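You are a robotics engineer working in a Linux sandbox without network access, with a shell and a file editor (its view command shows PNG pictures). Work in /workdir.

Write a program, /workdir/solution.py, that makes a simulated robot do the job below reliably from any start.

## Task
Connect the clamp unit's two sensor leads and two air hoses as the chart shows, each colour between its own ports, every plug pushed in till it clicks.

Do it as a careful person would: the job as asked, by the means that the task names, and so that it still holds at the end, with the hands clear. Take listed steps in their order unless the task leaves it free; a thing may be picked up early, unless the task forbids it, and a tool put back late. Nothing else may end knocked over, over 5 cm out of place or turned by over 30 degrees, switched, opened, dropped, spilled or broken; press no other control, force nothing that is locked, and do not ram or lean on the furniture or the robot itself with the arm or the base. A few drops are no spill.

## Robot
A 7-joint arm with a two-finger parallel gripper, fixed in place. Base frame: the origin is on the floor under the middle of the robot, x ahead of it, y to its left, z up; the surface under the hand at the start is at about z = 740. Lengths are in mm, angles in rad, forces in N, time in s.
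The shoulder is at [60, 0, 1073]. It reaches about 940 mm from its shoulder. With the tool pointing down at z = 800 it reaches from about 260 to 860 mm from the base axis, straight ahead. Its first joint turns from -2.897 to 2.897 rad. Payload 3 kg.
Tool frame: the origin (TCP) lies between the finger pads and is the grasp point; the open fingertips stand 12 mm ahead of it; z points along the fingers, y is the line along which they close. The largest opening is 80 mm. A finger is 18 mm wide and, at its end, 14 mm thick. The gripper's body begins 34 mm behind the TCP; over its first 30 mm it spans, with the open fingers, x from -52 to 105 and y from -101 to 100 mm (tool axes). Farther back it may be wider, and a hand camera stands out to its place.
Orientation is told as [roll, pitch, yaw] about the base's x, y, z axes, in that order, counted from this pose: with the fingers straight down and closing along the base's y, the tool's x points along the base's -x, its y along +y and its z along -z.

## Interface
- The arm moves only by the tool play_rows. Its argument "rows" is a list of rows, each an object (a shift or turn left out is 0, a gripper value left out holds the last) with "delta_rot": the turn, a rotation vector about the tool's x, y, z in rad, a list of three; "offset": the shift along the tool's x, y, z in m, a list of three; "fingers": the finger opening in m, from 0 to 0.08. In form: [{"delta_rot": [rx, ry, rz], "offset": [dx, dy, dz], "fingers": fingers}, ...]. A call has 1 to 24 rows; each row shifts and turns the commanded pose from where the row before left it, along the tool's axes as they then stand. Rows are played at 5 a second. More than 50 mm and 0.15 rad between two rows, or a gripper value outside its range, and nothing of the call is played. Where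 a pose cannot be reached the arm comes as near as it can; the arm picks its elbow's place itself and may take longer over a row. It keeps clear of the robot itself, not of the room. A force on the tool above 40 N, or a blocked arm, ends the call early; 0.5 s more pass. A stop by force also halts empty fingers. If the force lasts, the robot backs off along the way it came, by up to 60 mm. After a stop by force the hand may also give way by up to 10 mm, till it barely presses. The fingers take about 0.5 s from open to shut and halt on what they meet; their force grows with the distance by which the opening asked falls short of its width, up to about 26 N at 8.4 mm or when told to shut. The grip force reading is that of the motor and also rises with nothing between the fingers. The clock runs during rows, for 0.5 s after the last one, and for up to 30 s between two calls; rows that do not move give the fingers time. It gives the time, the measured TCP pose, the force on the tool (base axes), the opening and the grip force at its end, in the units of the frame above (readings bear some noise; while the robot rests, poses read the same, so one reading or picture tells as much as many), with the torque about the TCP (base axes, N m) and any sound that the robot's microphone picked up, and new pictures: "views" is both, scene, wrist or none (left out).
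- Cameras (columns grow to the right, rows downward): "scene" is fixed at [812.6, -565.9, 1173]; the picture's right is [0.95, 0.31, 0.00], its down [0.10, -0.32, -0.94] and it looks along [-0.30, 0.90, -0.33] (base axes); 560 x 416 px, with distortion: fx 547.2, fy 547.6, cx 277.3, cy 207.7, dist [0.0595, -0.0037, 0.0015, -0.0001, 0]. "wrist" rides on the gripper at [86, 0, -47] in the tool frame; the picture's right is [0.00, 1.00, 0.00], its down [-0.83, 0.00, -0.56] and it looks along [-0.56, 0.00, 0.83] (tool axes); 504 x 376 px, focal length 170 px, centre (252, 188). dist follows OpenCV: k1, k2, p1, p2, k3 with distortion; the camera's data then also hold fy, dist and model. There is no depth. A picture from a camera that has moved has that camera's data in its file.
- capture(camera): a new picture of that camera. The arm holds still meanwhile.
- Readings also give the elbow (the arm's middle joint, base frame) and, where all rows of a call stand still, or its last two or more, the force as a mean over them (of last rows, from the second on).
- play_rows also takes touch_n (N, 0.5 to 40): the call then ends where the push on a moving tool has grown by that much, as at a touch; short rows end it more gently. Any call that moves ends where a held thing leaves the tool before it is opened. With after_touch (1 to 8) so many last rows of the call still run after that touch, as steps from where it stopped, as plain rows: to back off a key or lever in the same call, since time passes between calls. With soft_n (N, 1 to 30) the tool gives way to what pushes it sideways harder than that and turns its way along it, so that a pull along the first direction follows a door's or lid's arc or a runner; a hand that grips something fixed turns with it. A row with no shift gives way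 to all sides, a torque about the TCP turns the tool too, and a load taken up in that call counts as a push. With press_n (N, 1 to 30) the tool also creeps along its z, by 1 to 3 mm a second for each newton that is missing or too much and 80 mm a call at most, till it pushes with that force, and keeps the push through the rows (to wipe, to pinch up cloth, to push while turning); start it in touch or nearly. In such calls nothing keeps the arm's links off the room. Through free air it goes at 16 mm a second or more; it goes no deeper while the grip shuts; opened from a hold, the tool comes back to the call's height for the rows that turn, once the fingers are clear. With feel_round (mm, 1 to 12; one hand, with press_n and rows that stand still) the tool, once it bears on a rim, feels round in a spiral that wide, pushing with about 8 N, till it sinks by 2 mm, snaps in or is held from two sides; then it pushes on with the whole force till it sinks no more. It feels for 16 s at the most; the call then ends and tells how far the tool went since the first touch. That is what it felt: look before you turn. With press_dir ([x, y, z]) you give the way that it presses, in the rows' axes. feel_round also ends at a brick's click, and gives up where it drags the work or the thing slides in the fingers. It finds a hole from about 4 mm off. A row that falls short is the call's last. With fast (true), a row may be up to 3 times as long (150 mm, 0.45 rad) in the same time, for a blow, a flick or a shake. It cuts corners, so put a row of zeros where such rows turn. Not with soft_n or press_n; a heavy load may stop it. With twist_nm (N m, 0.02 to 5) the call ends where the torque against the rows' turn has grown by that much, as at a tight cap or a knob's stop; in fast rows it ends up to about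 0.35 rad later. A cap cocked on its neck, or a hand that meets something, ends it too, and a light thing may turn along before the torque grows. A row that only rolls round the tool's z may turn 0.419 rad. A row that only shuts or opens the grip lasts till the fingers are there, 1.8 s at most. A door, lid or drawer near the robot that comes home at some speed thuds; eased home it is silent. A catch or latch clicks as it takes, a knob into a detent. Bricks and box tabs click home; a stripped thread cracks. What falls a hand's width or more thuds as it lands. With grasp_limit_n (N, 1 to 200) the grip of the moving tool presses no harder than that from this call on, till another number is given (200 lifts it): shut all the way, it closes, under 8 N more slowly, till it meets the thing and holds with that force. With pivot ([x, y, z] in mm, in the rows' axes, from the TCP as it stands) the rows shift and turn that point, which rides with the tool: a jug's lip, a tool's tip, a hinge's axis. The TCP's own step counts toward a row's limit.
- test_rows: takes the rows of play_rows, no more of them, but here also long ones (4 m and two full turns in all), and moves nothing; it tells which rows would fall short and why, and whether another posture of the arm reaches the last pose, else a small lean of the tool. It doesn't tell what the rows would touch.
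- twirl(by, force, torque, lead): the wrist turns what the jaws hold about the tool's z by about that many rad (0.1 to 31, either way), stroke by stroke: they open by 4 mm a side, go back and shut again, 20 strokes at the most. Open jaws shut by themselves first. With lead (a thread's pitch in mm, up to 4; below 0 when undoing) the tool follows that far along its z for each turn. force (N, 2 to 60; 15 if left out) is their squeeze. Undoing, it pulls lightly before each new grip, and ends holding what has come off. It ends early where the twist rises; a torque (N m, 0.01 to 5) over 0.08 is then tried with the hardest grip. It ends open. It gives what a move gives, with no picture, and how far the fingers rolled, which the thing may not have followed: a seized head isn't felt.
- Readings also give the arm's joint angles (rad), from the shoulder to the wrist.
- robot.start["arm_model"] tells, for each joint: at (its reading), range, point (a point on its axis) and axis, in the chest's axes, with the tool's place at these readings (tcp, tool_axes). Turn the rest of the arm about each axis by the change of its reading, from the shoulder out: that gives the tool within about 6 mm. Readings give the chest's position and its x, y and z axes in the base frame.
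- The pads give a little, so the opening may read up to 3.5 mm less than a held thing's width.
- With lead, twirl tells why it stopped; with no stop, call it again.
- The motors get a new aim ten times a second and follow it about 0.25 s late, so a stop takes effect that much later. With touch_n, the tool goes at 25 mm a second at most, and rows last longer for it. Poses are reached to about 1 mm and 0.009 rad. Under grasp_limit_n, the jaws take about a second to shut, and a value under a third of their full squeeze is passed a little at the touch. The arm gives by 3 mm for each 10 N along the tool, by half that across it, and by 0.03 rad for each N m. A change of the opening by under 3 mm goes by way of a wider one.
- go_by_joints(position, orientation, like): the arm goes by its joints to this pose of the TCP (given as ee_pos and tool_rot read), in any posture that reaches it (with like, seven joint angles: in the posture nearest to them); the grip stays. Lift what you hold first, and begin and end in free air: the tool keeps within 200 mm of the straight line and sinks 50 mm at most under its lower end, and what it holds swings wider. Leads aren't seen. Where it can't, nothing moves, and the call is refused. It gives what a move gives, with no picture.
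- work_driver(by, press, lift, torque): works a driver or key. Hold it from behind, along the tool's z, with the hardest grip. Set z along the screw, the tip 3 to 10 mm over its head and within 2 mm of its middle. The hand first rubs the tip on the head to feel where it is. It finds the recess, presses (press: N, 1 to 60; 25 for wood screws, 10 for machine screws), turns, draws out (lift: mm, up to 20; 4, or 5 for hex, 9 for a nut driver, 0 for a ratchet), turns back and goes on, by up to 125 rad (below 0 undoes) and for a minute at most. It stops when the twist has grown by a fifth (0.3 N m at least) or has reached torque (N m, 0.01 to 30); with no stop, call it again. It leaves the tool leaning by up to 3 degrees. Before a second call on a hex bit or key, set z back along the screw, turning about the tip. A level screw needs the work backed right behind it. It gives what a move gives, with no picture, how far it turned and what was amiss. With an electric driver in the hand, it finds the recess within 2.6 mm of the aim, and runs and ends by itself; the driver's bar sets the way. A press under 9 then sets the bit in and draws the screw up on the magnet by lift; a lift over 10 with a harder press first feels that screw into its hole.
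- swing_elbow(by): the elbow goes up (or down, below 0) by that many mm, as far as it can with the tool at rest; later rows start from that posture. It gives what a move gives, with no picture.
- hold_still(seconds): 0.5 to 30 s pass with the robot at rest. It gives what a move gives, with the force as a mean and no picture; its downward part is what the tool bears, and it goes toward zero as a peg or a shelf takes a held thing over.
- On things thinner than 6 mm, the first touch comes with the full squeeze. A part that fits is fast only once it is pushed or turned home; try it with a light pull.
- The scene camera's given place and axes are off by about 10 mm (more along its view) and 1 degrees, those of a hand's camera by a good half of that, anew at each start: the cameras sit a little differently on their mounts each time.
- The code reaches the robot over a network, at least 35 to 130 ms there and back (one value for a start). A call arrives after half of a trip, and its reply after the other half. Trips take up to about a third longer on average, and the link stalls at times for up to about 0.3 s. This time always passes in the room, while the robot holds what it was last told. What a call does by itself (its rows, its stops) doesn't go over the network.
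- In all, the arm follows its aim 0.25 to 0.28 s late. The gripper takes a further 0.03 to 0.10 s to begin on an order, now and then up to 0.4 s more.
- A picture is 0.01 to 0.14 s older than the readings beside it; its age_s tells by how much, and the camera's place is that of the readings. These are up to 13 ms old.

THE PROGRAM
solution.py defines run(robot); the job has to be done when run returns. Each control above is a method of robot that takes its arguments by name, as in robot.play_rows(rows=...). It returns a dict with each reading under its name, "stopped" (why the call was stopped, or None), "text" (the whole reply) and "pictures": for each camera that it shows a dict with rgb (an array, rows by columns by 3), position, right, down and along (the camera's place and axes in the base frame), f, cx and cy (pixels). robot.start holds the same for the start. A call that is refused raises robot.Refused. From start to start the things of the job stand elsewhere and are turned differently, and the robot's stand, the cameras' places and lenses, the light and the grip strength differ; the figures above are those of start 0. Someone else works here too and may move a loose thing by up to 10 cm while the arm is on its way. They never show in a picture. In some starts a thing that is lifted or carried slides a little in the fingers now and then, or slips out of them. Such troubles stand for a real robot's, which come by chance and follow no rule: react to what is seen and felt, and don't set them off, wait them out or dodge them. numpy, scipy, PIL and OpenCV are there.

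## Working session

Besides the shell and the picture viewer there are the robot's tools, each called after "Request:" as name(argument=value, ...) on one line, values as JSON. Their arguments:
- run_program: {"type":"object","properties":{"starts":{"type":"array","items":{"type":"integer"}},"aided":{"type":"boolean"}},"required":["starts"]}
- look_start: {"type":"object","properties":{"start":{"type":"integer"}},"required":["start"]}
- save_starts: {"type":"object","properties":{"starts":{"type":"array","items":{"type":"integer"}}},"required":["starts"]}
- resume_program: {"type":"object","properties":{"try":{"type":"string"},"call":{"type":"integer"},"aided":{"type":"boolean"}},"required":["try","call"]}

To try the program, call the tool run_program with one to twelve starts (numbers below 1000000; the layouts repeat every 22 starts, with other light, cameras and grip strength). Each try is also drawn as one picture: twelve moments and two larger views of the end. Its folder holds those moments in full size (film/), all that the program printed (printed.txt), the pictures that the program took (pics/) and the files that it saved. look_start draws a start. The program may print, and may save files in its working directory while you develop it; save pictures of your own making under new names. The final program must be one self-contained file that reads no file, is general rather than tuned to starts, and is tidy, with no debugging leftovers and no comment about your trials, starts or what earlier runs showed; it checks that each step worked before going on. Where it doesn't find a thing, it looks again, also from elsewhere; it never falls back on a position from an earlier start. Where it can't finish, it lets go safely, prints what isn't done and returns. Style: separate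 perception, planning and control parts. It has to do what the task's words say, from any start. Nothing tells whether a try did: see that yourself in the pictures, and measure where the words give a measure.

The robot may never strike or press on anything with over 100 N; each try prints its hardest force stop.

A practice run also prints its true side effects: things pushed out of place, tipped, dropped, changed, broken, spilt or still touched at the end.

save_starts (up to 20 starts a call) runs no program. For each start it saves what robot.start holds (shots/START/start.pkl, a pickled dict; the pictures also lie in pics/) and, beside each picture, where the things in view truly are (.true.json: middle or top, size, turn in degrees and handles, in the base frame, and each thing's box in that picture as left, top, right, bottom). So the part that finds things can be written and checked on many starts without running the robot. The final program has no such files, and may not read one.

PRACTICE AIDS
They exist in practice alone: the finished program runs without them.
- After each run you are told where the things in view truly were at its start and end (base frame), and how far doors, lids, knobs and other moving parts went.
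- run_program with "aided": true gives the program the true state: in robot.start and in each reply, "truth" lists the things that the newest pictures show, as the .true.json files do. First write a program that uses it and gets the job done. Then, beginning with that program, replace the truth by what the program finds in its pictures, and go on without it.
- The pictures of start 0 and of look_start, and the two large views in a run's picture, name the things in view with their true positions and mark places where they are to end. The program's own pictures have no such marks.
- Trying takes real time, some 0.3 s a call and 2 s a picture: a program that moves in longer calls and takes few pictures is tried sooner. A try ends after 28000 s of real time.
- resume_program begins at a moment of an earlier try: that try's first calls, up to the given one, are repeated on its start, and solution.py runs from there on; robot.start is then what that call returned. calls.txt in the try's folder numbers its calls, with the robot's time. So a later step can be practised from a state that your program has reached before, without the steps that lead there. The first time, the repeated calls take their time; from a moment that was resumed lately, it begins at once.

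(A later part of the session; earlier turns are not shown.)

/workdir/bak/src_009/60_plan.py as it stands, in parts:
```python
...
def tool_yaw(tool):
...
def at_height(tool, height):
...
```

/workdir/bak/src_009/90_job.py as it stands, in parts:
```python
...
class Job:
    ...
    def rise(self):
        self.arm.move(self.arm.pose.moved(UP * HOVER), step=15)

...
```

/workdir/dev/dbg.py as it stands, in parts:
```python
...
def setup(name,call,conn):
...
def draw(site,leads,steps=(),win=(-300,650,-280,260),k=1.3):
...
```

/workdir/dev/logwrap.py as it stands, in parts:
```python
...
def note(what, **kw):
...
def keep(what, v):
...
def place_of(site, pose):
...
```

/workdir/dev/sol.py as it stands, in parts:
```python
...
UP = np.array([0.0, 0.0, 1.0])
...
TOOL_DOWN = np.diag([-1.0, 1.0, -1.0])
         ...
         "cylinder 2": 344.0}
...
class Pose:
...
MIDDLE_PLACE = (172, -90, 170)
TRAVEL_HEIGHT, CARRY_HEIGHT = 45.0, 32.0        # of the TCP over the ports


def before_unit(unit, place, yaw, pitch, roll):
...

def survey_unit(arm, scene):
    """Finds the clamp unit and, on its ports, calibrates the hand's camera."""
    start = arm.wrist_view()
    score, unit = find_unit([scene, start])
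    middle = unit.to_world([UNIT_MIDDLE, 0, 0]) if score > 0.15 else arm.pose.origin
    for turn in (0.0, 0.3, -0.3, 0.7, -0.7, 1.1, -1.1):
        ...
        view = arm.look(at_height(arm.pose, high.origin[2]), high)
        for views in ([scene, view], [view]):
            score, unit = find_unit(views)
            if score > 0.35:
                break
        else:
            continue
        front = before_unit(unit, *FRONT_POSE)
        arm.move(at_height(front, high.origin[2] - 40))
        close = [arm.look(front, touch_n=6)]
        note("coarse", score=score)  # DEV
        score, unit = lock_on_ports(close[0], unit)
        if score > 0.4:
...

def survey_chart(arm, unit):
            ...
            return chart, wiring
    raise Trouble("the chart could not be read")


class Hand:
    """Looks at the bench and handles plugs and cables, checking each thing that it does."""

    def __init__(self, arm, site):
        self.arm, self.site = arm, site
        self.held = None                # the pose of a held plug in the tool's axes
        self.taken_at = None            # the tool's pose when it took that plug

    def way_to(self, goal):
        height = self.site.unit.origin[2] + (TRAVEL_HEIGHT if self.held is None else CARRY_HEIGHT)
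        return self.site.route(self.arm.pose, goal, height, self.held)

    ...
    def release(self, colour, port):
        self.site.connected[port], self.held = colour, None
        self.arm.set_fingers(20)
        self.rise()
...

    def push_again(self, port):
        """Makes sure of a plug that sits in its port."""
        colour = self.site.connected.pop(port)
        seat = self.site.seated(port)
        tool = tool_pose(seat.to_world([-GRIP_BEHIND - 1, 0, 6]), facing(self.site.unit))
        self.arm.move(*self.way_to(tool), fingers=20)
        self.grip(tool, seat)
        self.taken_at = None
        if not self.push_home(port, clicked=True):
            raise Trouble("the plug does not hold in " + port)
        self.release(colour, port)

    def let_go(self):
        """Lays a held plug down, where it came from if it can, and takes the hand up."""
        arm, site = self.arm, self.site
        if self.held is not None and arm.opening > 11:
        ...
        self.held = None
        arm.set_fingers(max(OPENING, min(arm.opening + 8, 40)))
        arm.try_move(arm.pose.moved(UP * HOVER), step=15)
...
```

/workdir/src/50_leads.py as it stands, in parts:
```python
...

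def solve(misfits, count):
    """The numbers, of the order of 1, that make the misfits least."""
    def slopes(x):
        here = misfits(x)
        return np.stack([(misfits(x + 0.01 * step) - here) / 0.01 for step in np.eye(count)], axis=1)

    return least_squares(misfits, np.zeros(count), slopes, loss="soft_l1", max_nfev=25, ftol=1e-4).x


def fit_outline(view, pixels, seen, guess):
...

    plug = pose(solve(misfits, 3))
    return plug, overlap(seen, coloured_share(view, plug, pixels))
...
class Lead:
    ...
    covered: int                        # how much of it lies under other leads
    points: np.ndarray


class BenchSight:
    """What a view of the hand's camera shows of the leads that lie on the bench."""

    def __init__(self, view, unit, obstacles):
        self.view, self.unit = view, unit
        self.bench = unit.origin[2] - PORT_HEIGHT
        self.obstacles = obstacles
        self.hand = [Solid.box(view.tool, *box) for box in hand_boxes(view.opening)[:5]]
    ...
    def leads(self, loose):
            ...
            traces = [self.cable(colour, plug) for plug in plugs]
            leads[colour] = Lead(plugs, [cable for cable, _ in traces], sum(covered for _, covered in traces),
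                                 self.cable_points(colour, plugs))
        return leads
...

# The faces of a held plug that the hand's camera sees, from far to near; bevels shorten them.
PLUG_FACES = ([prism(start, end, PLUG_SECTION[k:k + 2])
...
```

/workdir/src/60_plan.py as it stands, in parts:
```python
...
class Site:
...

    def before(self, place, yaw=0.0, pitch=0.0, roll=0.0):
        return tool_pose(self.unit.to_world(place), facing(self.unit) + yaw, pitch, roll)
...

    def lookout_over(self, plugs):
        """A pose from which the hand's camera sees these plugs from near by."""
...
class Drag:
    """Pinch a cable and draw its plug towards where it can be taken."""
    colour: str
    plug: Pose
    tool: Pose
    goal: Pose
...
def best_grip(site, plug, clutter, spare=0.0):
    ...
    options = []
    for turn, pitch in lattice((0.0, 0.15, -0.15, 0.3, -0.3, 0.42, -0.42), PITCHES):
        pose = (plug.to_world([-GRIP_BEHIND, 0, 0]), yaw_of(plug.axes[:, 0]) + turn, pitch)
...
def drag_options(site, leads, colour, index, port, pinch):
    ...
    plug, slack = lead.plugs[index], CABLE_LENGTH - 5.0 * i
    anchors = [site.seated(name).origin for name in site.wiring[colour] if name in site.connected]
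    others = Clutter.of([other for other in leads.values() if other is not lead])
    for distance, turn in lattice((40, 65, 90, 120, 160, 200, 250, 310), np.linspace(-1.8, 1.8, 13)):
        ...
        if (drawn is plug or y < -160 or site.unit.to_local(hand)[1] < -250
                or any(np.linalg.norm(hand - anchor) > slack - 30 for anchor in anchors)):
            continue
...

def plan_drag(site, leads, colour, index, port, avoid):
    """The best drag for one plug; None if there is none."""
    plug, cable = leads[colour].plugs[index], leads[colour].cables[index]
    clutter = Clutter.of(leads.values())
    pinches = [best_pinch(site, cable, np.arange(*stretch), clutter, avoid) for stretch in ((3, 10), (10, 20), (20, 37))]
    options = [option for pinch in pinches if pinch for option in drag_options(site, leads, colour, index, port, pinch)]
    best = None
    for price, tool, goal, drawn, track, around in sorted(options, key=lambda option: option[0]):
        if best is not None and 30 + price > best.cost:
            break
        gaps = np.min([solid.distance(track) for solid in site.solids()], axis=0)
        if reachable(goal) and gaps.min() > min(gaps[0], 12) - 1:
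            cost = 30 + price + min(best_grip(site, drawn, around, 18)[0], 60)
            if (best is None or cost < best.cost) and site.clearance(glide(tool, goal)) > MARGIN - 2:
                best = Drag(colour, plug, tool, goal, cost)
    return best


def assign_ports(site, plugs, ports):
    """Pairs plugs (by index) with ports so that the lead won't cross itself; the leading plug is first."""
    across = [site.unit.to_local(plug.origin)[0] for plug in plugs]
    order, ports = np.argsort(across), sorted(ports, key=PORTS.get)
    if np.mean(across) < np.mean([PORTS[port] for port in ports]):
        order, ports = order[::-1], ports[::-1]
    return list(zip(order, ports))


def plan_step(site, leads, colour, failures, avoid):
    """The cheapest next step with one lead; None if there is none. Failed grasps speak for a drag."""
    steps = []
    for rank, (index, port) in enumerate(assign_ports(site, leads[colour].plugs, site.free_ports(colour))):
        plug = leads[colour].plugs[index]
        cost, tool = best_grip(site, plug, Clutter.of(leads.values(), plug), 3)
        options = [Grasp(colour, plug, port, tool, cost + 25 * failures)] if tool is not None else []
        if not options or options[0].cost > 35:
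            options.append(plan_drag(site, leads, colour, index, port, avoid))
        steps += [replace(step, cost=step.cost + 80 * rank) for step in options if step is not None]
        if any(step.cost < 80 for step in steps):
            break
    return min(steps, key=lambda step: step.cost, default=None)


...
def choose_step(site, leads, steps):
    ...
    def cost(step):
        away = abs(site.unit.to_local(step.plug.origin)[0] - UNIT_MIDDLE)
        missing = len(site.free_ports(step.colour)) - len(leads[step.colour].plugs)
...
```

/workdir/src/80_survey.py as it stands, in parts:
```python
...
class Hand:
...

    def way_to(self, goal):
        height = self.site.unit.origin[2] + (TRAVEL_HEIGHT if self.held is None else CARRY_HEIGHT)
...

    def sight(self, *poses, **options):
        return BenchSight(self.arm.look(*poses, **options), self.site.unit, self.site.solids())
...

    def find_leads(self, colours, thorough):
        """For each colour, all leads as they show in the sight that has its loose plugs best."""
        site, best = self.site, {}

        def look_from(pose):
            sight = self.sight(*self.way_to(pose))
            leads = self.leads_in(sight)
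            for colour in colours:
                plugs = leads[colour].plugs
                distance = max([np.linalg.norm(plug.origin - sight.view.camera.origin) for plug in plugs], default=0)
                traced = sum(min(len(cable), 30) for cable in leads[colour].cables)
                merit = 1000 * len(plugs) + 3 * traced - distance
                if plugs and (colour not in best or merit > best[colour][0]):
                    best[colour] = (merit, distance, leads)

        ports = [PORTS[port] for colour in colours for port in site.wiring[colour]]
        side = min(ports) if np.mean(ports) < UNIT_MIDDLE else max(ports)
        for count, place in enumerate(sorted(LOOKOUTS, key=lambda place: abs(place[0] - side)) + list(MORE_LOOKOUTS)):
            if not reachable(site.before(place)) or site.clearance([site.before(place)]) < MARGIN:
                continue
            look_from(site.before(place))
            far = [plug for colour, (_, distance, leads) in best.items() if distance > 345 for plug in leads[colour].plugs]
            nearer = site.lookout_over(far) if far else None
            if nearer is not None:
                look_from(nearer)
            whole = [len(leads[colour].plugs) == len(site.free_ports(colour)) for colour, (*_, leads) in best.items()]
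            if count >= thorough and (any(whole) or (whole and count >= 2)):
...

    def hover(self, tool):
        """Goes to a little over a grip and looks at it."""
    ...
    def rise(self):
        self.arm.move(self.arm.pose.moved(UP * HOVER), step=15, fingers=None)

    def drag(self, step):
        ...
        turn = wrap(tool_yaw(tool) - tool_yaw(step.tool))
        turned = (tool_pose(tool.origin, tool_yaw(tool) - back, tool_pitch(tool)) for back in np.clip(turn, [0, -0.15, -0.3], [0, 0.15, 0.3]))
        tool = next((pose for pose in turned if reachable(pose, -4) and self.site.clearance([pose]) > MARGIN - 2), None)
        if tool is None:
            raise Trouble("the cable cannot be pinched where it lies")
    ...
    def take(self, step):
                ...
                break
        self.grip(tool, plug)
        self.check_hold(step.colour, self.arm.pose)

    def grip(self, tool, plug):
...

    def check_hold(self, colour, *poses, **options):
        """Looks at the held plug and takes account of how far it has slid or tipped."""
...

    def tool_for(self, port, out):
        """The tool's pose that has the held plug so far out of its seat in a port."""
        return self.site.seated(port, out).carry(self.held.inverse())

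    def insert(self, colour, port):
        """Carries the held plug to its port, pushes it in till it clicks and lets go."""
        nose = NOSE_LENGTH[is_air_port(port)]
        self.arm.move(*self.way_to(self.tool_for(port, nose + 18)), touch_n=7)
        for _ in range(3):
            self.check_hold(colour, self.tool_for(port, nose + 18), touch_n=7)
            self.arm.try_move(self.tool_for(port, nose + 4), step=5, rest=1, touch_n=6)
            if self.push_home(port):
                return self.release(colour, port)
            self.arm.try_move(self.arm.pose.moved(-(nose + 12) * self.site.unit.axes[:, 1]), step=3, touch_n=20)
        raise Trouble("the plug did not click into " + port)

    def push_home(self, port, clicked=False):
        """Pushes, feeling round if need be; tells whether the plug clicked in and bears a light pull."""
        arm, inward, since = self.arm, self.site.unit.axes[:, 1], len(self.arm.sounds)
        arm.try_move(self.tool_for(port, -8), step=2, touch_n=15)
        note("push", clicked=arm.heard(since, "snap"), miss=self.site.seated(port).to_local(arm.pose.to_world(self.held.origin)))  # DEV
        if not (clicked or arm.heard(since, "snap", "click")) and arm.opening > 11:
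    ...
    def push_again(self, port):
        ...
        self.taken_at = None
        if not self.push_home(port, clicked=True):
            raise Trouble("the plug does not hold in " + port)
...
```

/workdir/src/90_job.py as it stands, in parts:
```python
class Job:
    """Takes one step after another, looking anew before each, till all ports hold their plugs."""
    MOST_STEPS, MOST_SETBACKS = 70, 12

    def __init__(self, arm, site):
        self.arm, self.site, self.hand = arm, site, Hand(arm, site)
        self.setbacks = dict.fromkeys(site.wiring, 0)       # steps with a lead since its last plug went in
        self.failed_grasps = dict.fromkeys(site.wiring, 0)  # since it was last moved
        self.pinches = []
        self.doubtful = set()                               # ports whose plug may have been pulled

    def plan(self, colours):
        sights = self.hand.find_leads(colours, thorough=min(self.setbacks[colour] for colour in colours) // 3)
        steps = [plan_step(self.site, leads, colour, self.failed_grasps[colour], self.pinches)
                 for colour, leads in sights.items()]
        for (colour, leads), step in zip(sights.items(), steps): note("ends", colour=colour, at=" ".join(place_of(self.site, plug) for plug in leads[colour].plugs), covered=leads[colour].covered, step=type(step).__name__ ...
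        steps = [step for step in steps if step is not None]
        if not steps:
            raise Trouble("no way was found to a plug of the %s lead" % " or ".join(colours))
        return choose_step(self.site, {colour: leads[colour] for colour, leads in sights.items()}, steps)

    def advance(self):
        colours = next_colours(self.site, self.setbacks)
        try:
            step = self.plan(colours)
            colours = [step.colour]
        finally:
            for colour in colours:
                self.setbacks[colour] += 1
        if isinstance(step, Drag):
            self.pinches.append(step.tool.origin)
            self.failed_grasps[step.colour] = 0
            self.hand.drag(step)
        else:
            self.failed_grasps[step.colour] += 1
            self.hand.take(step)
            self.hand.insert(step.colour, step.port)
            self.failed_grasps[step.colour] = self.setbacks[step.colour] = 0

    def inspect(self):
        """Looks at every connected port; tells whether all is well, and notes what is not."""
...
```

```bash
cd /workdir && python3 - <<'E'
import re
def sub(path, old, new):
    s=open(path).read()
    assert s.count(old)==1,(path,old,s.count(old))
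    open(path,'w').write(s.replace(old,new))
def cut(path, start, end, new):
    s=open(path).read()
    a=s.index(start); b=len(s) if end is None else s.index(end,a)
    open(path,'w').write(s[:a]+new+s[b:])

# ---- perception
P='src/50_leads.py'
sub(P,'''def solve(misfits, count):
    """The numbers, of the order of 1, that make the misfits least."""
    def slopes(x):
        here = misfits(x)
        return np.stack([(misfits(x + 0.01 * step) - here) / 0.01 for step in np.eye(count)], axis=1)

    return least_squares(misfits, np.zeros(count), slopes, loss="soft_l1", max_nfev=25, ftol=1e-4).x
''','''def solve(misfits, start):
    """The least cost of the misfits near a start, and the numbers, of the order of 1, that give it."""
    def shifted(x):
        return misfits(start + x)

    def slopes(x):
        here = shifted(x)
        return np.stack([(shifted(x + 0.01 * step) - here) / 0.01 for step in np.eye(len(x))], axis=1)

    fit = least_squares(shifted, np.zeros(len(start)), slopes, loss="soft_l1", max_nfev=25, ftol=1e-4)
    return fit.cost, start + fit.x
''')
sub(P,"plug = pose(solve(misfits, 3))","plug = pose(solve(misfits, np.zeros(3))[1])")
cut(P,"# The faces of a held plug",None,'''# The faces of a held plug that the hand's camera sees, from far to near: nut, sleeve, bevel, end, boot.
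PLUG_FACES = ([prism(start, end, PLUG_SECTION[k:k + 2])
               for start, end in ((NUT_START - 0.8, NUT_FRONT - 0.7), (SLEEVE_END + 1, NUT_START - 0.8))
               for k in range(3)]
              + [prism(SLEEVE_END + 1, SLEEVE_END + 1, PLUG_SECTION),
                 prism(SLEEVE_END, SLEEVE_END, PLUG_SECTION * 6 / 7), BOOT])


def fit_shading(view, guess, tips):
    """Moves a plug so that each of its faces, and each sector round it, is evenly shaded.

    The fit starts from each of the given tips in turn.
    """
    def pose(x):
        return guess.nudged([3 * x[0], 0.5 * x[1], 2 * x[2], 0, 0.15 * x[3], 0])

    def misfits(x):
        layers, plug = sectors, pose(x)
        for face in PLUG_FACES:
            cover = ramp(depth_inside(view, plug.to_world(face), pixels), -1, 1)[:, None]
            layers = np.c_[layers * (1 - cover), cover]
        layers = np.c_[layers, layers[:, -6:-3] * down[:, None] / 15]     # the fingers shade the sleeve
        shades = np.linalg.solve(layers.T @ layers + 0.01 * np.eye(layers.shape[1]), layers.T @ seen)
        return np.r_[8 * (layers @ shades - seen).ravel(), x]

    pixels = pixels_around(view, guess.to_world(np.r_[SLEEVE, NUT]), 1.5)
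    pixels = pixels[depth_inside(view, guess.to_world(TAIL * [1, 1.6, 1.6]), pixels) < 0]
    seen = values_at(view.rgb, pixels)
    seen = seen / max(np.percentile(seen.max(1), 80), 1.0)
    across, down = (pixels - view.project(guess.to_world([-5, 0, 0]))).T
    sectors = np.eye(10)[np.round(np.arctan2(across, down) * 10 / (2 * np.pi)).astype(int) % 10]
    fits = [solve(misfits, np.array([0, 0, 0, tip / 0.15])) for tip in tips]
    return pose(min(fits, key=lambda fit: fit[0])[1])


def held_plug(sight, colour, guess):
    """The pose of the plug between the fingers, which may have slid or tipped, and the overlap."""
    def overlap_round(plug, margin):
        pixels = pixels_around(sight.view, plug.to_world(WHOLE_PLUG), margin)
        seen = ramp(values_at(sight.strength[colour], pixels), 0.5, 1.5)
        return lambda pose: overlap(seen, coloured_share(sight.view, pose, pixels))

    match = overlap_round(guess, 8)
    slides = lattice(np.arange(-9, 13, 1.5), [0], (-6, -3, 0, 3), [0], np.linspace(-0.42, 0.42, 5), [0])
    merits = [match(guess.nudged(slide)) for slide in slides] - np.abs(slides) @ [0.002, 0, 0.006, 0, 0.05, 0]
    plug = guess.nudged(slides[np.argmax(merits)])
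    for tips in ((-0.14, 0, 0.14), (0,)):
        plug = fit_shading(sight.view, plug, tips)
    return plug, overlap_round(plug, 1)(plug)

''')

# ---- planning
P='src/60_plan.py'
sub(P,'''    def before(self, place,''','''    def anchors(self, colour):
        """Where a lead is already held by a port."""
        return [self.seated(port).origin for port in self.wiring[colour] if port in self.connected]

    def before(self, place,''')
sub(P,'''    def lookout_over(self, plugs):''','''    def towing_route(self, start, goal, height, held):
        """A way for a plug that tows its lead: wide round the unit's corner, to leave the lead in the open."""
        first, last = at_height(start, height), at_height(goal, height)
        aside = (start.origin - goal.origin) @ self.unit.axes[:, 0]
        wide = last.moved(self.unit.axes @ [0.15 * aside, -100 * ramp(abs(aside), 80, 250), 0])
        plate = unit_solids(self.unit)[0]
        for back in np.arange(0, 240, 30):
            corner = first.moved(-back * self.unit.axes[:, 1])
            gaps = plate.distance(np.linspace(*(at_height(tool, self.bench + 5).origin for tool in (corner, wide))))
            way = glide(first, corner) + glide(corner, wide) + glide(wide, last)
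            if gaps.min() > 30 and reachable(corner) and reachable(wide) and self.clearance(way, held) > MARGIN:
                return [first] + way
        return self.route(start, goal, height, held)

    def lookout_over(self, plugs):''')
sub(P,'''    """Pinch a cable and draw its plug towards where it can be taken."""
    colour: str
    plug: Pose
''','''    """Pinch a cable and draw it, so that its plug comes to where it can be taken."""
    colour: str
''')
sub(P,"lattice((0.0, 0.15, -0.15, 0.3, -0.3, 0.42, -0.42), PITCHES)","lattice((0.0, 0.15, -0.15, 0.3, -0.3), PITCHES)")
sub(P,'''    anchors = [site.seated(name).origin for name in site.wiring[colour] if name in site.connected]
''','')
sub(P,"for anchor in anchors)):","for anchor in site.anchors(colour))):")
cut(P,"def plan_drag(","def assign_ports",'''def plan_drag(site, leads, colour, index, port, avoid):
    """The best drag for one plug; None if there is none."""
    cable, clutter = leads[colour].cables[index], Clutter.of(leads.values())
    pinches = [best_pinch(site, cable, np.arange(*stretch), clutter, avoid)
               for stretch in ((3, 10), (10, 20), (20, 34), (34, 46))]
    options = [option for pinch in pinches if pinch
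               for option in drag_options(site, leads, colour, index, port, pinch)]
    best = None
    for price, tool, goal, drawn, track, around in sorted(options, key=lambda option: option[0]):
        if best is not None and 30 + price > best.cost:
            break
        gaps = np.min([solid.distance(track) for solid in site.solids()], axis=0)
        rubbing = max(min(gaps[0], 12) - gaps.min(), 0)
        if reachable(goal) and rubbing < 20:
            cost = 30 + price + 4 * rubbing + min(best_grip(site, drawn, around, 18)[0], 60)
            if (best is None or cost < best.cost) and site.clearance(glide(tool, goal)) > MARGIN - 2:
                best = Drag(colour, tool, goal, cost)
    return best


def straight_stretches(points):
    """Short lines of seven points where a cable runs nearly straight."""
    for point in points[np.unique(np.round(points[:, :2] / 12), axis=0, return_index=True)[1]]:
        near = points[gaps_to(points, point[None]) < 14]
        if len(near) >= 9:
            _, spread, axes = np.linalg.svd(near - near.mean(0), full_matrices=False)
            if spread[1] < 0.3 * spread[0]:
                yield near.mean(0) + np.outer(np.arange(-15, 16, 5), axes[0])


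def plan_tug(site, leads, colour, avoid):
    """A drag that draws any stretch of a lead into the open, for when its plugs can't be got at."""
    clutter, anchors = Clutter.of(leads.values()), site.anchors(colour)
    pinches = [best_pinch(site, stretch, np.array([3]), clutter, avoid)
               for stretch in straight_stretches(leads[colour].points)]
    tugs = []
    for cost, tool, _ in filter(None, pinches):
        leash = min([np.linalg.norm(tool.origin - anchor) for anchor in anchors], default=300)
        for distance, turn in lattice((50, 90, 140), np.linspace(-1.6, 1.6, 9)):
            goal = tool.moved(-distance * heading(facing(site.unit) + turn))
            if (leash > 110 and site.unit.to_local(goal.origin)[1] > -240
                    and all(np.linalg.norm(goal.origin - anchor) < leash + 30 for anchor in anchors)):
                gain = distance * (0.1 + 0.4 * np.cos(turn)) + 0.1 * min(leash, 300)
                tugs.append(Drag(colour, tool, goal, 250 + cost - gain))
    return next((tug for tug in sorted(tugs, key=lambda tug: tug.cost)
                 if reachable(tug.goal) and site.clearance(glide(tug.tool, tug.goal)) > MARGIN - 2), None)


''')
sub(P,'''    across = [site.unit.to_local(plug.origin)[0] for plug in plugs]
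    order, ports = np.argsort(across), sorted(ports, key=PORTS.get)
    if np.mean(across) < np.mean([PORTS[port] for port in ports]):''','''    across = [site.unit.to_local(plug.origin)[0] for plug in plugs]
    order, ports = np.argsort(across), sorted(ports, key=PORTS.get)
    if plugs and np.mean(across) < np.mean([PORTS[port] for port in ports]):''')
sub(P,"cost + 25 * failures)]","cost + 25 * failures ** 2)]")
sub(P,'''            break
    return min(steps, key=lambda step: step.cost, default=None)''','''            break
    if all(step.cost > 200 for step in steps):
        steps += filter(None, [plan_tug(site, leads, colour, avoid)])
    return min(steps, key=lambda step: step.cost, default=None)''')
sub(P,"away = abs(site.unit.to_local(step.plug.origin)[0] - UNIT_MIDDLE)","away = abs(site.unit.to_local(step.tool.origin)[0] - UNIT_MIDDLE)")

# ---- control
P='src/80_survey.py'
cut(P,"    def way_to(self, goal):","    def sight(",'''    def way_to(self, goal, towing=False):
        height = self.site.unit.origin[2] + (TRAVEL_HEIGHT if self.held is None else CARRY_HEIGHT)
        route = self.site.towing_route if towing else self.site.route
        return route(self.arm.pose, goal, height, self.held)

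''')
cut(P,"    def find_leads(","    def hover(",'''    def find_leads(self, colours, thorough):
        """For each colour, all leads as they show in the best sight of that colour's lead."""
        site, sights = self.site, []
        ports = [PORTS[port] for colour in colours for port in site.wiring[colour]]
        side = min(ports) if np.mean(ports) < UNIT_MIDDLE else max(ports)
        places = sorted(LOOKOUTS, key=lambda place: abs(place[0] - side)) + list(MORE_LOOKOUTS)
        lookouts = [pose for pose in map(site.before, places) if reachable(pose) and site.clearance([pose]) > MARGIN]

        def look_from(pose):
            sights.append(self.leads_in(self.sight(*self.way_to(pose))))
            return {colour: max(sights, key=lambda leads: leads[colour].merit) for colour in colours}

        best = {}
        for count, lookout in enumerate(lookouts):
            best = look_from(lookout)
            far = [plug for colour in colours if sights[-1][colour].distance > 345 and best[colour] is sights[-1]
                   for plug in best[colour][colour].plugs]
            nearer = site.lookout_over(far) if far else None
            if nearer is not None:
                best = look_from(nearer)
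            found = [len(best[colour][colour].plugs) / len(site.free_ports(colour)) for colour in colours]
            if count >= thorough and (max(found) == 1 or (max(found) > 0 and count >= 2)):
                break
        return best

''')
sub(P,"self.arm.move(self.arm.pose.moved(UP * HOVER), step=15, fingers=None)","self.arm.move(self.arm.pose.moved(UP * HOVER), step=15)")
sub(P,'''        turned = (tool_pose(tool.origin, tool_yaw(tool) - back, tool_pitch(tool)) for back in np.clip(turn, [0, -0.15, -0.3], [0, 0.15, 0.3]))
        tool = next((pose for pose in turned if reachable(pose, -4) and self.site.clearance([pose]) > MARGIN - 2), None)
''','''        poses = [tool_pose(tool.origin, tool_yaw(tool) - np.clip(turn, -skew, skew), tool_pitch(tool))
                 for skew in (0.0, 0.15, 0.3)]
        tool = next((pose for pose in poses if reachable(pose, -4) and self.site.clearance([pose]) > MARGIN - 2), None)
''')
sub(P,'''        self.grip(tool, plug)
        self.check_hold(step.colour, self.arm.pose)
''','''        self.grip(tool, plug)
''')
cut(P,"    def check_hold(","    def tool_for(",'''    def check_hold(self, colour, port):
        """Looks at the held plug before its port and takes account of how far it has slid or tipped."""
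        sight = self.sight(self.tool_for(port, NOSE_LENGTH[is_air_port(port)] + 18), touch_n=7)
        tool = self.arm.pose
        plug, quality = held_plug(sight, colour, tool.carry(self.held))
        note("hold", quality=quality, moved=tool.carry(self.held).to_local(plug.origin), tip=np.degrees(np.arcsin(plug.axes[2, 0])), width=self.arm.opening)  # DEV
        keep("hold", (colour, self.held))  # DEV
        if self.arm.opening < 11 or quality < 0.6:
            raise Trouble("the plug is not seen in the fingers")
        self.held = tool.inverse().carry(plug)
        x, _, z = self.held.origin
        self.held.origin[1] = 0.0
        seat = self.tool_for(port, 0)
        if not (-13 < x < 4 and 1.5 < z < 14.5 and reachable(seat, -4) and self.site.clearance([seat]) > -3):
            raise Trouble("the plug sits badly in the fingers")

''')
cut(P,"    def tool_for(","    def push_home(",'''    def tool_for(self, port, out):
        """The tool's pose that has the held plug so far out of its seat in a port."""
        return self.site.seated(port, out).carry(self.held.inverse())

    def insert(self, colour, port):
        """Carries the held plug to its port, pushes it in till it clicks and lets go."""
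        arm, nose = self.arm, NOSE_LENGTH[is_air_port(port)]
        arm.move(*self.way_to(self.tool_for(port, nose + 18), towing=not self.site.anchors(colour)), touch_n=7)
        for higher in (0.0, 0.0, -3.5, 3.5):
            self.check_hold(colour, port)
            arm.try_move(self.tool_for(port, nose + 4).moved(UP * higher), step=5, rest=1, touch_n=6)
            if self.push_home(self.tool_for(port, -8).moved(UP * higher)):
                return self.release(colour, port)
            arm.try_move(arm.pose.moved(-(nose + 12) * self.site.unit.axes[:, 1]), step=3, touch_n=20)
        raise Trouble("the plug did not click into " + port)

''')
sub(P,"def push_home(self, port, clicked=False):","def push_home(self, goal, clicked=False):")
sub(P,"arm.try_move(self.tool_for(port, -8), step=2, touch_n=15)","arm.try_move(goal, step=2, touch_n=15)")
s=open(P).read().replace("miss=self.site.seated(port).to_local(arm.pose.to_world(self.held.origin)))","miss=self.site.unit.axes.T @ (arm.pose.origin - goal.origin) + [0, 8, 0])"); open(P,'w').write(s)
sub(P,"if not self.push_home(port, clicked=True):","if not self.push_home(self.tool_for(port, -8), clicked=True):")

P='src/50_leads.py'
sub(P,'''    points: np.ndarray

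''','''    points: np.ndarray
    distance: float                     # of its farthest plug from the camera

    @property
    def merit(self):
        """How well the lead was seen."""
        traced = sum(min(len(cable), 30) for cable in self.cables)
        return 1000 * len(self.plugs) + 3 * traced - self.distance + 0.1 * len(self.points)

''')
sub(P,'''            leads[colour] = Lead(plugs, [cable for cable, _ in traces], sum(covered for _, covered in traces),
                                 self.cable_points(colour, plugs))''','''            distance = max([np.linalg.norm(plug.origin - self.view.camera.origin) for plug in plugs], default=0)
            leads[colour] = Lead(plugs, [cable for cable, _ in traces], sum(covered for _, covered in traces),
                                 self.cable_points(colour, plugs), distance)''')
E
grep -n "step.plug" src/*.py | cut -c1-140; cat src/30_unit.py src/40_chart.py
```

```text
src/80_survey.py:149:        plug, tool = step.plug, step.tool
src/80_survey.py:158:            note("close", off=step.plug.to_local(plug.origin), turn=wrap(yaw_of(plug.axes[:, 0]) - yaw_of(step.plug.axe
# -------------------------------------------------------------------------- the clamp unit

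UNIT_PAINT = (                          # places that are teal, dark, blue and light
    [(x, y, 19) for x in (0, 34) for y in (4, 22, 34)],
    [(x, y, 28) for x in (70, 93, 123, 153, 178) for y in (6, 28)] + [(227, 30, 44)],
    [(200, 6, 28), (227, 6, 28), (252, 6, 28), (200, 25, 28), (252, 25, 28), (227, 0, 0)],
    [(x, -35, -52) for x in (20, 90, 160, 230, 300)] + [(315, 20, 20)])
RING_RADII = {False: (5.4, 9.0), True: (4.6, 8.4)}      # white and brass
RING_REACH = 10.5


def paint_maps(view):
    """How teal, dark, blue and light each pixel is, from 0 to 1."""
    smooth = cv2.GaussianBlur(view.rgb, (0, 0), 0.8)
    red, green, blue = cv2.split(smooth)
    value = smooth.max(2) + 8
    level = value / np.percentile(value, 80)
    teal = (ramp((green - red) / value, 0.25, 0.45) * ramp((blue - red) / value, 0.08, 0.22)
            * ramp((green - blue) / value, 0.0, 0.08))
    bluish = ramp((blue - red) / value, 0.1, 0.25) * ramp((blue - green) / value, 0.02, 0.12)
    plain = (1 - teal) * (1 - bluish)
    return teal, ramp(level, 0.5, 0.35) * plain, bluish, ramp(level, 0.5, 0.7) * plain


def place_points(places, height, points):
    """Points of a standing thing at each of many places (x, y, yaw): places by points by 3."""
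    x, y, z = np.asarray(points, float).T
    cos, sin = np.cos(places[:, 2:]), np.sin(places[:, 2:])
    return np.stack([places[:, :1] + x * sin + y * cos, places[:, 1:2] - x * cos + y * sin,
                     np.broadcast_to(height + z, (len(places), len(x)))], -1)


def paint_score(painted, paint, places, height):
    """How well the views' colours agree with a painted thing at each place; 1 is full."""
    total = np.zeros(len(places))
    for view, maps in painted:
        shares = []
        for points, image in zip(paint, maps):
            pixels = view.project(place_points(places, height, points))
            inside = view.shows(pixels)
            column, row = np.moveaxis(np.where(inside[..., None], pixels + 0.5, 0).astype(int), -1, 0)
            shares.append((image[row, column] * inside).mean(1))
        teal, dark, blue, light = shares
        total += (teal * dark + dark * blue + teal * blue) / 3 * (0.5 + 0.5 * light)
    return total / len(painted)


def best_place(painted, paint, height, around, spans):
    """Searches ever finer grids (reach, step, turn, turn's step) for a painted thing."""
    score = 0.0
    for reach, step, turn, turn_step in spans:
        shifts = np.arange(-reach, reach + step / 2, step)
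        places = around + lattice(shifts, shifts, np.arange(-turn, turn + turn_step / 2, turn_step))
        scores = paint_score(painted, paint, places, height)
        score = scores.max()
        around = places[scores > 0.98 * score - 1e-9].mean(0) if step < 5 else places[scores.argmax()]
    return score, around


def find_unit(views):
    """The unit's rough pose by its colours, and how well it fits; the teal sensors lead to it."""
    height = BENCH_HEIGHT + PORT_HEIGHT
    painted = [(view, paint_maps(view)) for view in views]
    best = (0.0, None)
    for view, maps in painted:
        _, _, stats, middles = cv2.connectedComponentsWithStats((maps[0] > 0.5).astype(np.uint8))
        for area, middle in zip(stats[1:, cv2.CC_STAT_AREA], middles[1:]):
            seed = view.on_plane(middle, UP * (height + 13))
            if area < 8 or view.rays(middle)[2] > -0.1 or np.linalg.norm(seed[:2]) > 1200:
                continue
            score, place = best_place(painted, UNIT_PAINT, height, np.r_[seed[:2], yaw_of(seed)],
                                      [(50, 10, 1.6, 0.07), (10, 2, 0.07, 0.0175)])
            if score > best[0]:
                best = (score, standing([place[0], place[1], height], place[2]))
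    return best


def ring_response(view, frame, across, upward, step, brass):
    """How much each place of a frame's x-z plane looks like the middle of a port's ring."""
    reach = np.ceil(RING_REACH / step) * step
    grid = plane_grid(frame, (across[0] - reach, across[1] + reach),
                      (upward[0] - reach, upward[1] + reach), step)
    patch = view.sample(view.rgb, grid, cv2.INTER_CUBIC)
    signal = patch[..., 0] - patch[..., 2] if brass else patch[..., 0].copy()
    steps = np.arange(-reach, reach + step / 2, step)
    radius = np.hypot(*np.meshgrid(steps, steps))
    inner, outer = RING_RADII[brass]
    ring = cv2.GaussianBlur(((radius > inner) & (radius < outer)).astype(np.float32), (0, 0), 0.5 / step)
    response = cv2.matchTemplate(signal, ring, cv2.TM_CCOEFF_NORMED,
                                 mask=(radius < RING_REACH).astype(np.float32))
    return np.where(np.abs(response) <= 1.0, response, 0.0).astype(np.float32)


def lock_on_ports(view, unit):
    """Moves a rough pose of the unit so that its row of ports falls on the rings in the view.

    The height is left free, as it takes up the error of a camera not yet calibrated.
    """
    across, upward = (-60.0, 405.0), (-36.0, 36.0)
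    shifts = np.arange(-30.0, 31.0, 2.5)
    places = np.r_[unit.origin[:2], facing(unit)] + lattice(shifts, shifts, np.arange(-0.1, 0.101, 0.0125))
    heights = unit.origin[2] + np.arange(-15.0, 16.0, 3.0)
    total = np.zeros((len(heights), len(places)))
    for brass in (False, True):
        response = ring_response(view, unit, across, upward, 1.0, brass)
        response = cv2.GaussianBlur(cv2.dilate(response, np.ones((3, 3))), (0, 0), 0.7)
        ports = [(x, 0, 0) for name, x in PORTS.items() if is_air_port(name) == brass]
        for level, height in enumerate(heights):
            pixels = view.project(place_points(places, height, ports))
            local = unit.to_local(view.on_plane(pixels, unit.origin, unit.axes[:, 1]))
            total[level] += ndimage.map_coordinates(
                response, [local[..., 2] - upward[0], local[..., 0] - across[0]], order=1).sum(1)
    level, best = np.unravel_index(total.argmax(), total.shape)
    return total.max() / len(PORTS), standing([*places[best, :2], heights[level]], places[best, 2])


def find_rings(view, unit, reach, least=0.85):
    """The pixel of each port whose ring shows whole within some mm of where it is expected."""
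    step = 0.3
    reach = round(reach / step) * step
    found = {}
    for name, x in PORTS.items():
        if not view.shows(view.project(unit.to_world([x, 0, 0])), 14):
            continue
        response = ring_response(view, unit, (x - reach, x + reach), (-reach, reach), step, is_air_port(name))
        row, column = np.unravel_index(response.argmax(), response.shape)
        inside = 0 < row < response.shape[0] - 1 and 0 < column < response.shape[1] - 1
        if inside and response[row, column] > least:
            across = column + peak_offset(*response[row, column - 1:column + 2])
            upward = row + peak_offset(*response[row - 1:row + 2, column])
            found[name] = view.project(unit.to_world([x - reach + across * step, 0, upward * step - reach]))
    return found


def calibrate(views, unit, given_mount):
    """Fits the hand camera's true mount and the unit's pose to the rings seen from many poses.

    Returns the mount, the unit, the misfit in pixels and how many views took part.
    """
    def unpack(x):
        return given_mount.nudged(x[:6]), standing(unit.origin + x[6:9], facing(unit) + x[9])

    def misfits(x, sightings):
        mount, pose = unpack(x)
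        return np.concatenate([(view.mounted(mount).project(pose.to_world(ports)) - pixels).ravel()
                               for view, ports, pixels in sightings])

    spread = np.array([6, 6, 6, 0.012, 0.012, 0.012, 30, 30, 10, 0.1])
    x = np.zeros(10)
    for reach, least in ((11.0, 0.8), (6.0, 0.8), (2.5, 0.85)):
        mount, pose = unpack(x)
        sightings = []
        for view in views:
            rings = find_rings(view.mounted(mount), pose, reach, least)
            if rings:
                sightings.append((view, [(PORTS[name], 0, 0) for name in rings], np.array(list(rings.values()))))
        if not sightings:
            return given_mount, unit, np.inf, 0
        x = least_squares(lambda y: np.r_[misfits(y, sightings), 0.3 * y / spread], x,
                          x_scale=spread, loss="soft_l1", f_scale=0.4).x
    return (*unpack(x), float(np.sqrt(np.mean(misfits(x, sightings) ** 2))), len(sightings))


# ------------------------------------------------------------------------- the wiring chart

def on_board(points):
    """From (across, up the board) to the chart's axes."""
    across, up = np.moveaxis(np.asarray(points, float), -1, 0)
    return np.stack([across, up * np.sin(CHART_LEAN), up * np.cos(CHART_LEAN)], -1)


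CHART_PAINT = tuple(on_board(lattice(across, up)) for across, up in (
    ((-172, -156, -140, -124), (199, 212, 226)),
    ((-103, -77, -48, -19, 8), (173, 187, 226)),
    ((24, 51, 78), (173, 187, 226)),
    ((-183, -148, -113, 16, 87, 135), (178, 200, 220))))
CHART_DOTS = {name: 0.955 * x - 165.0 for name, x in PORTS.items()}
CHART_LINES = np.arange(146.0, 162.0, 3.0)      # under the drawn blocks, where the lines run


def colour_maps(rgb, white):
    """For each lead's colour, how strongly each pixel has it; 1 is as at a plug's outline."""
    hue, saturation, value = cv2.split(cv2.cvtColor((rgb / white).astype(np.float32), cv2.COLOR_RGB2HSV))
    saturation = saturation * ramp(value, 0.08, 0.22)
    return {colour: (ramp(np.abs((hue - own + 180) % 360 - 180), 30, 18) * saturation / edge).astype(np.float32)
            for colour, (own, edge) in LEAD_COLOURS.items()}


def find_chart(views, unit):
    """The chart's pose, sought behind the unit, and how well it fits."""
    bench = unit.origin[2] - PORT_HEIGHT
    painted = [(view, paint_maps(view)) for view in views]
    around = np.r_[unit.to_world([UNIT_MIDDLE, 170, 0])[:2], facing(unit)]
    score, place = best_place(painted, CHART_PAINT, bench, around,
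                              [(260, 10, 0.6, 0.075), (14, 2, 0.08, 0.02), (3, 1, 0.02, 0.005)])
    return score, standing([place[0], place[1], bench], place[2])


def read_chart(view, chart):
    """Each colour's two ports, by the lines under the drawn ports; None if they make no sense."""
    paper = view.sample(view.rgb, chart.to_world(on_board(lattice(np.arange(-190, 190, 4), CHART_LINES)))[None])
    maps = colour_maps(view.rgb, np.maximum(np.percentile(paper[0], 70, axis=0), 1.0))
    wiring = {colour: [] for colour in LEAD_COLOURS}
    for name, dot in CHART_DOTS.items():
        strip = on_board(lattice(CHART_LINES, dot + np.arange(-8.0, 9.0))[:, ::-1])
        strip = chart.to_world(strip).reshape(len(CHART_LINES), -1, 3)
        shares = {colour: np.median(view.sample(image, strip).max(1)) for colour, image in maps.items()}
        colour = max(shares, key=shares.get)
        if shares[colour] > 0.7:
            wiring[colour].append(name)
    if all(len(ports) == 2 and is_air_port(ports[0]) == is_air_port(ports[1]) for ports in wiring.values()):
        return wiring
    return None
```

```bash
cd /workdir && cat > dev/ed.py <<'E'
def sub(path, old, new):
    s=open(path).read()
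    assert s.count(old)==1,(path,old,s.count(old))
    open(path,'w').write(s.replace(old,new))
def cut(path, start, end, new):
    s=open(path).read()
    a=s.index(start); b=len(s) if end is None else s.index(end,a)
    open(path,'w').write(s[:a]+new+s[b:])
E
python3 - <<'E'
import sys; sys.path.insert(0,'dev')
from ed import *
P='src/80_survey.py'
sub(P,'''def survey_unit(arm, scene):
    """Finds the clamp unit and, on its ports, calibrates the hand's camera."""
    start = arm.wrist_view()
    score, unit = find_unit([scene, start])
''','''def survey_unit(arm, scene, first_view):
    """Finds the clamp unit and, on its ports, calibrates the hand's camera."""
    score, unit = find_unit([scene, first_view])
''')
sub(P,'''        for views in ([scene, view], [view]):
            score, unit = find_unit(views)
            if score > 0.35:
                break
        else:
            continue
''','''        fits = (find_unit(views) for views in ([scene, view], [view]))
        unit = next((pose for score, pose in fits if score > 0.35), None)
        if unit is None:
            continue
''')
sub(P,'''        note("coarse", score=score)  # DEV
''','')
sub(P,'''    raise Trouble("the chart could not be read")
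''','''    raise Trouble("the chart could not be read")


def survey(arm):
    """The site, as it is found in one of three attempts."""
    views = View.of(arm.reply["pictures"]["scene"]), arm.wrist_view()
    for _ in range(3):
        try:
            unit = survey_unit(arm, *views)
            return Site(unit, *survey_chart(arm, unit))
        except Trouble as trouble:
            print("Setback:", trouble)
    raise Trouble("the equipment could not be made out")
''')
cut(P,"    def push_again(","    def let_go(",'''    def push_again(self, port):
        """Feels for the plug in a port and pushes it home; an empty port counts as free again."""
        seat = self.site.seated(port)
        tool = tool_pose(seat.to_world([-GRIP_BEHIND - 1, 0, 6]), facing(self.site.unit))
        self.arm.move(*self.way_to(tool), fingers=NARROW)
        self.come_down_on(tool)
        colour = self.site.connected.pop(port)
        self.grip(seat)
        self.taken_at = None
        if not self.push_home(self.tool_for(port, -8), clicked=True):
            self.back_out()
            raise Trouble("the plug does not hold in " + port)
        self.release(colour, port)

''')
sub(P,'''        self.grip(tool, plug)

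    def grip(self, tool, plug):
        short = self.descend(tool)
        if short > 5.5:
            raise Trouble("the fingers came down on something")
        width = self.arm.set_fingers(0)
        note("grip", short=short, width=width)  # DEV
''','''        self.come_down_on(tool)
        self.grip(plug)

    def come_down_on(self, tool):
        if self.descend(tool) > 5.5:
            raise Trouble("the fingers came down on something")

    def grip(self, plug):
        width = self.arm.set_fingers(0)
        note("grip", width=width)  # DEV
''')
sub(P,'''            arm.try_move(arm.pose.moved(-(nose + 12) * self.site.unit.axes[:, 1]), step=3, touch_n=20)
        raise Trouble("the plug did not click into " + port)
''','''            self.back_out()
        raise Trouble("the plug did not click into " + port)

    def back_out(self):
        self.arm.try_move(self.arm.pose.moved(-24 * self.site.unit.axes[:, 1]), step=3, touch_n=20)
''')
sub(P,"self.arm.set_fingers(20)","self.arm.set_fingers(NARROW)")
sub(P,"arm.set_fingers(max(OPENING, min(arm.opening + 8, 40)))","arm.set_fingers(max(NARROW, min(arm.opening + 4, 28)))")
sub(P,'''# of the TCP over the ports
''','''# of the TCP over the ports
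NARROW = 20.0                                   # the fingers' opening between plugs in their ports
''')
open('src/90_job.py','w').write('''class Job:
    """Takes one step after another, looking anew before each, till all ports hold their plugs."""
    MOST_STEPS, MOST_SETBACKS = 80, 15

    def __init__(self, arm, site):
        self.arm, self.site, self.hand = arm, site, Hand(arm, site)
        self.setbacks = dict.fromkeys(site.wiring, 0)       # steps with a lead since its last plug went in
        self.failed_grasps = dict.fromkeys(site.wiring, 0)  # since it was last drawn elsewhere
        self.pinches = []                                   # places where a cable was pinched
        self.doubtful, self.felt = set(), set()             # ports to make sure of by touch, and those done
        self.sounds_heeded = 0

    def plan(self, colours):
        """Looks at these leads and chooses the next step with one of them."""
        sights = self.hand.find_leads(colours, thorough=min(self.setbacks[colour] for colour in colours) // 3)
        steps = [plan_step(self.site, leads, colour, self.failed_grasps[colour], self.pinches)
                 for colour, leads in sights.items()]
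        for (colour, leads), step in zip(sights.items(), steps): note("ends", colour=colour, at=" ".join(place_of(self.site, plug) for plug in leads[colour].plugs), covered=leads[colour].covered, step=type(step).__name__, cost=step and step.cost)  # DEV
        steps = [step for step in steps if step is not None]
        if not steps:
            raise Trouble("no way was found to a plug of the %s lead" % " or ".join(colours))
        return choose_step(self.site, {colour: leads[colour] for colour, leads in sights.items()}, steps)

    def advance(self, colours):
        """Connects one plug of these leads, or draws it to a better place."""
        try:
            step = self.plan(colours)
        except Trouble:
            for colour in colours:
                self.setbacks[colour] += 3
            raise
        self.setbacks[step.colour] += 1
        if isinstance(step, Drag):
            self.pinches.append(step.tool.origin)
            self.failed_grasps[step.colour] = 0
            self.hand.drag(step)
        else:
            self.failed_grasps[step.colour] += 1
            self.hand.take(step)
            self.hand.insert(step.colour, step.port)
            self.failed_grasps[step.colour] = self.setbacks[step.colour] = 0
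            self.pinches.clear()

    def inspect(self):
        """Looks at the connected ports and gives those whose plug does not show as home."""
        site, amiss = self.site, set()
        for air in (False, True):
            ports = [port for port in site.connected if is_air_port(port) == air]
            if not ports:
                continue
            lookout = site.before((np.mean([PORTS[port] for port in ports]), -10, 95))
            sight = self.hand.sight(*self.hand.way_to(lookout))
            for port in ports:
                out, quality = sight.seat_fit(site.connected[port], site.seated(port))
                note("seat", port=port, out=out, quality=quality)  # DEV
                if quality < 0.5 or out > 2.5:
                    amiss.add(port)
        return amiss

    def step(self):
        """Does the next thing; tells whether there is more to do."""
        colours = next_colours(self.site, self.setbacks)
        if self.arm.heard(self.sounds_heeded, "pop"):       # a plug has left its catch
            self.sounds_heeded, self.felt = len(self.arm.sounds), set()
            self.doubtful = self.inspect() or set(self.site.connected)
        elif self.doubtful:
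            port = self.doubtful.pop()
            self.hand.push_again(port)
            self.felt.add(port)
        elif colours:
            if min(self.setbacks[colour] for colour in colours) >= self.MOST_SETBACKS:
                return False
            self.advance(colours)
        else:
            self.doubtful = self.inspect() - self.felt
            return bool(self.doubtful)
        return True

    def run(self):
        for _ in range(self.MOST_STEPS):
            try:
                if not self.step():
                    break
            except (Trouble, self.arm.robot.Refused) as trouble:
                print("Setback:", trouble)
                note("trouble", text=str(trouble))  # DEV
                self.hand.let_go()
        self.arm.move(*self.hand.way_to(self.site.before(MIDDLE_PLACE)))


def run(robot):
    arm, site = Arm(robot), None
    try:
        site = survey(arm)
        keep("site", (arm.mount, site.unit, site.chart))  # DEV
        Job(arm, site).run()
    except (Trouble, robot.Refused) as trouble:
        print("Stopped:", trouble)
    if site is None:
        print("Not done: no lead is connected.")
        return
    missing = ["%s to %s" % (colour, port) for colour in site.wiring for port in site.free_ports(colour)]
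    print("Not done: " + ", ".join(missing) if missing else "All eight plugs have clicked into their ports.")
''')
E
cat > dev/stress.py <<'E'


# ---- stress hooks (dev only)
_job_run = Job.run
def _scramble(job, rng, count):
    site, hand = job.site, job.hand
    for colour in list(site.wiring) * count:
        try:
            leads = hand.find_leads([colour], 0)[colour]
            clutter = Clutter.of(leads.values())
            stretches = list(straight_stretches(leads[colour].points))
            rng.shuffle(stretches)
            pinch = next((p for p in (best_pinch(site, s, np.array([3]), clutter, []) for s in stretches) if p and p[0] < 25), None)
            if pinch is None: continue
            tool = pinch[1]
            air = is_air_port(site.wiring[colour][0])
            for _ in range(300):
                place = site.unit.to_world([rng.uniform(300, 560) if air else rng.uniform(-220, 60), rng.uniform(-130, 60), 0])
                goal = at_height(tool_pose(place, tool_yaw(tool) + rng.uniform(-1, 1), tool_pitch(tool)), tool.origin[2])
                if np.linalg.norm(goal.origin - tool.origin) > 50 and reachable(goal) and site.clearance(glide(tool, goal)) > MARGIN:
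                    hand.drag(Drag(colour, tool, goal, 0)); break
        except Trouble as t:
            note("scramble trouble", text=str(t)); hand.let_go()
    note("scrambled")
def _unplug(job, port, out):
    hand, arm, site = job.hand, job.arm, job.site
    seat = site.seated(port)
    tool = tool_pose(seat.to_world([-GRIP_BEHIND - 1, 0, 6]), facing(site.unit))
    arm.move(*hand.way_to(tool), fingers=NARROW); hand.come_down_on(tool); arm.set_fingers(0)
    arm.try_move(arm.pose.moved(-out * site.unit.axes[:, 1]), step=2)
    note("unplug", port=port, out=out, heard=arm.sounds[-1])
    arm.set_fingers(NARROW); hand.rise(); arm.set_fingers(OPENING)
def _stress_run(job):
    rng = np.random.default_rng(int(abs(job.site.unit.origin[0] * 1000)))
    if "scramble" in STRESS: _scramble(job, rng, 1)
    _job_run(job)
    if "unplug" in STRESS:
        ports = list(job.site.connected); rng.shuffle(ports)
        _unplug(job, ports[0], 22); _unplug(job, ports[1], 6)
        _job_run(job)
Job.run = _stress_run
E
cat > build.sh <<'E'
#!/bin/sh
# ./build.sh -> dev build with logging; ./build.sh final -> clean; ./build.sh stress "scramble unplug"
cd /workdir
cat src/[0-9]*.py > dev/sol.py
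if [ "$1" = final ]; then grep -v '# DEV$' dev/sol.py > solution.py; else cat dev/sol.py dev/logwrap.py > solution.py; fi
if [ "$1" = stress ]; then echo "STRESS = '$2'" >> solution.py; cat dev/stress.py >> solution.py; fi
python3 -m py_compile solution.py
E
./build.sh && cd dev && python3 - <<'E'
from dbg import *
import time
site,S,leads=setup('011_start17',30,{'hub 3':'yellow'})
st=[]
for c in ('yellow','green'):
    t0=time.time(); s=plan_step(site,leads,c,0,[]); t1=time.time(); g=plan_tug(site,leads,c,[]); st+=[s,g]
    print(c,[x and (type(x).__name__,round(x.cost),place_of(site,x.tool)) for x in (s,g)],t1-t0,time.time()-t1)
save('v/a.png',draw(site,leads,st,win=(-250,300,-260,140),k=1.6))
for p,port in (((-209,106,0),'hub 3'),((-70,80,0),'hub 1'),((600,100,0),'valve B'),((450,90,0),'valve A'),((30,-100,0),'hub 1')):
    held=Pose(np.array([-4,0,7.]),TOOL_DOWN); a=site.over_bench(site.unit.to_world(p),facing(site.unit),0,2); g=site.seated(port,30).carry(held.inverse())
    w=site.towing_route(a,g,site.unit.origin[2]+32,held); print([place_of(site,t)[:-4] for t in w[::3]])
E
```

```text
yellow [None, None] 1.1263699531555176 0.5643367767333984
green [('Drag', 156, '(19,-108,48d)'), ('Drag', 156, '(19,-108,48d)')] 0.3512420654296875 0.2372431755065918
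['(-209,106', '(-209,46', '(-150,7', '(-91,-32', '(-32,-71', '(27,-110', '(86,-149', '(117,-89']
['(-70,80', '(-70,8', '(-49,-48', '(14,-73', '(67,-69']
['(600,100', '(600,40', '(539,2', '(479,-36', '(418,-73', '(358,-111', '(297,-149', '(265,-89']
['(450,90', '(450,18', '(430,-41', '(368,-75', '(307,-109', '(246,-143', '(224,-87']
['(30,-100', '(57,-66']
```

View /workdir/dev/v/a.png

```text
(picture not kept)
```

```bash
cd /workdir && sed -i 's/if (leash > 110 and/if (leash > 80 and/' src/60_plan.py && ./build.sh
```

```text
(no output)
```

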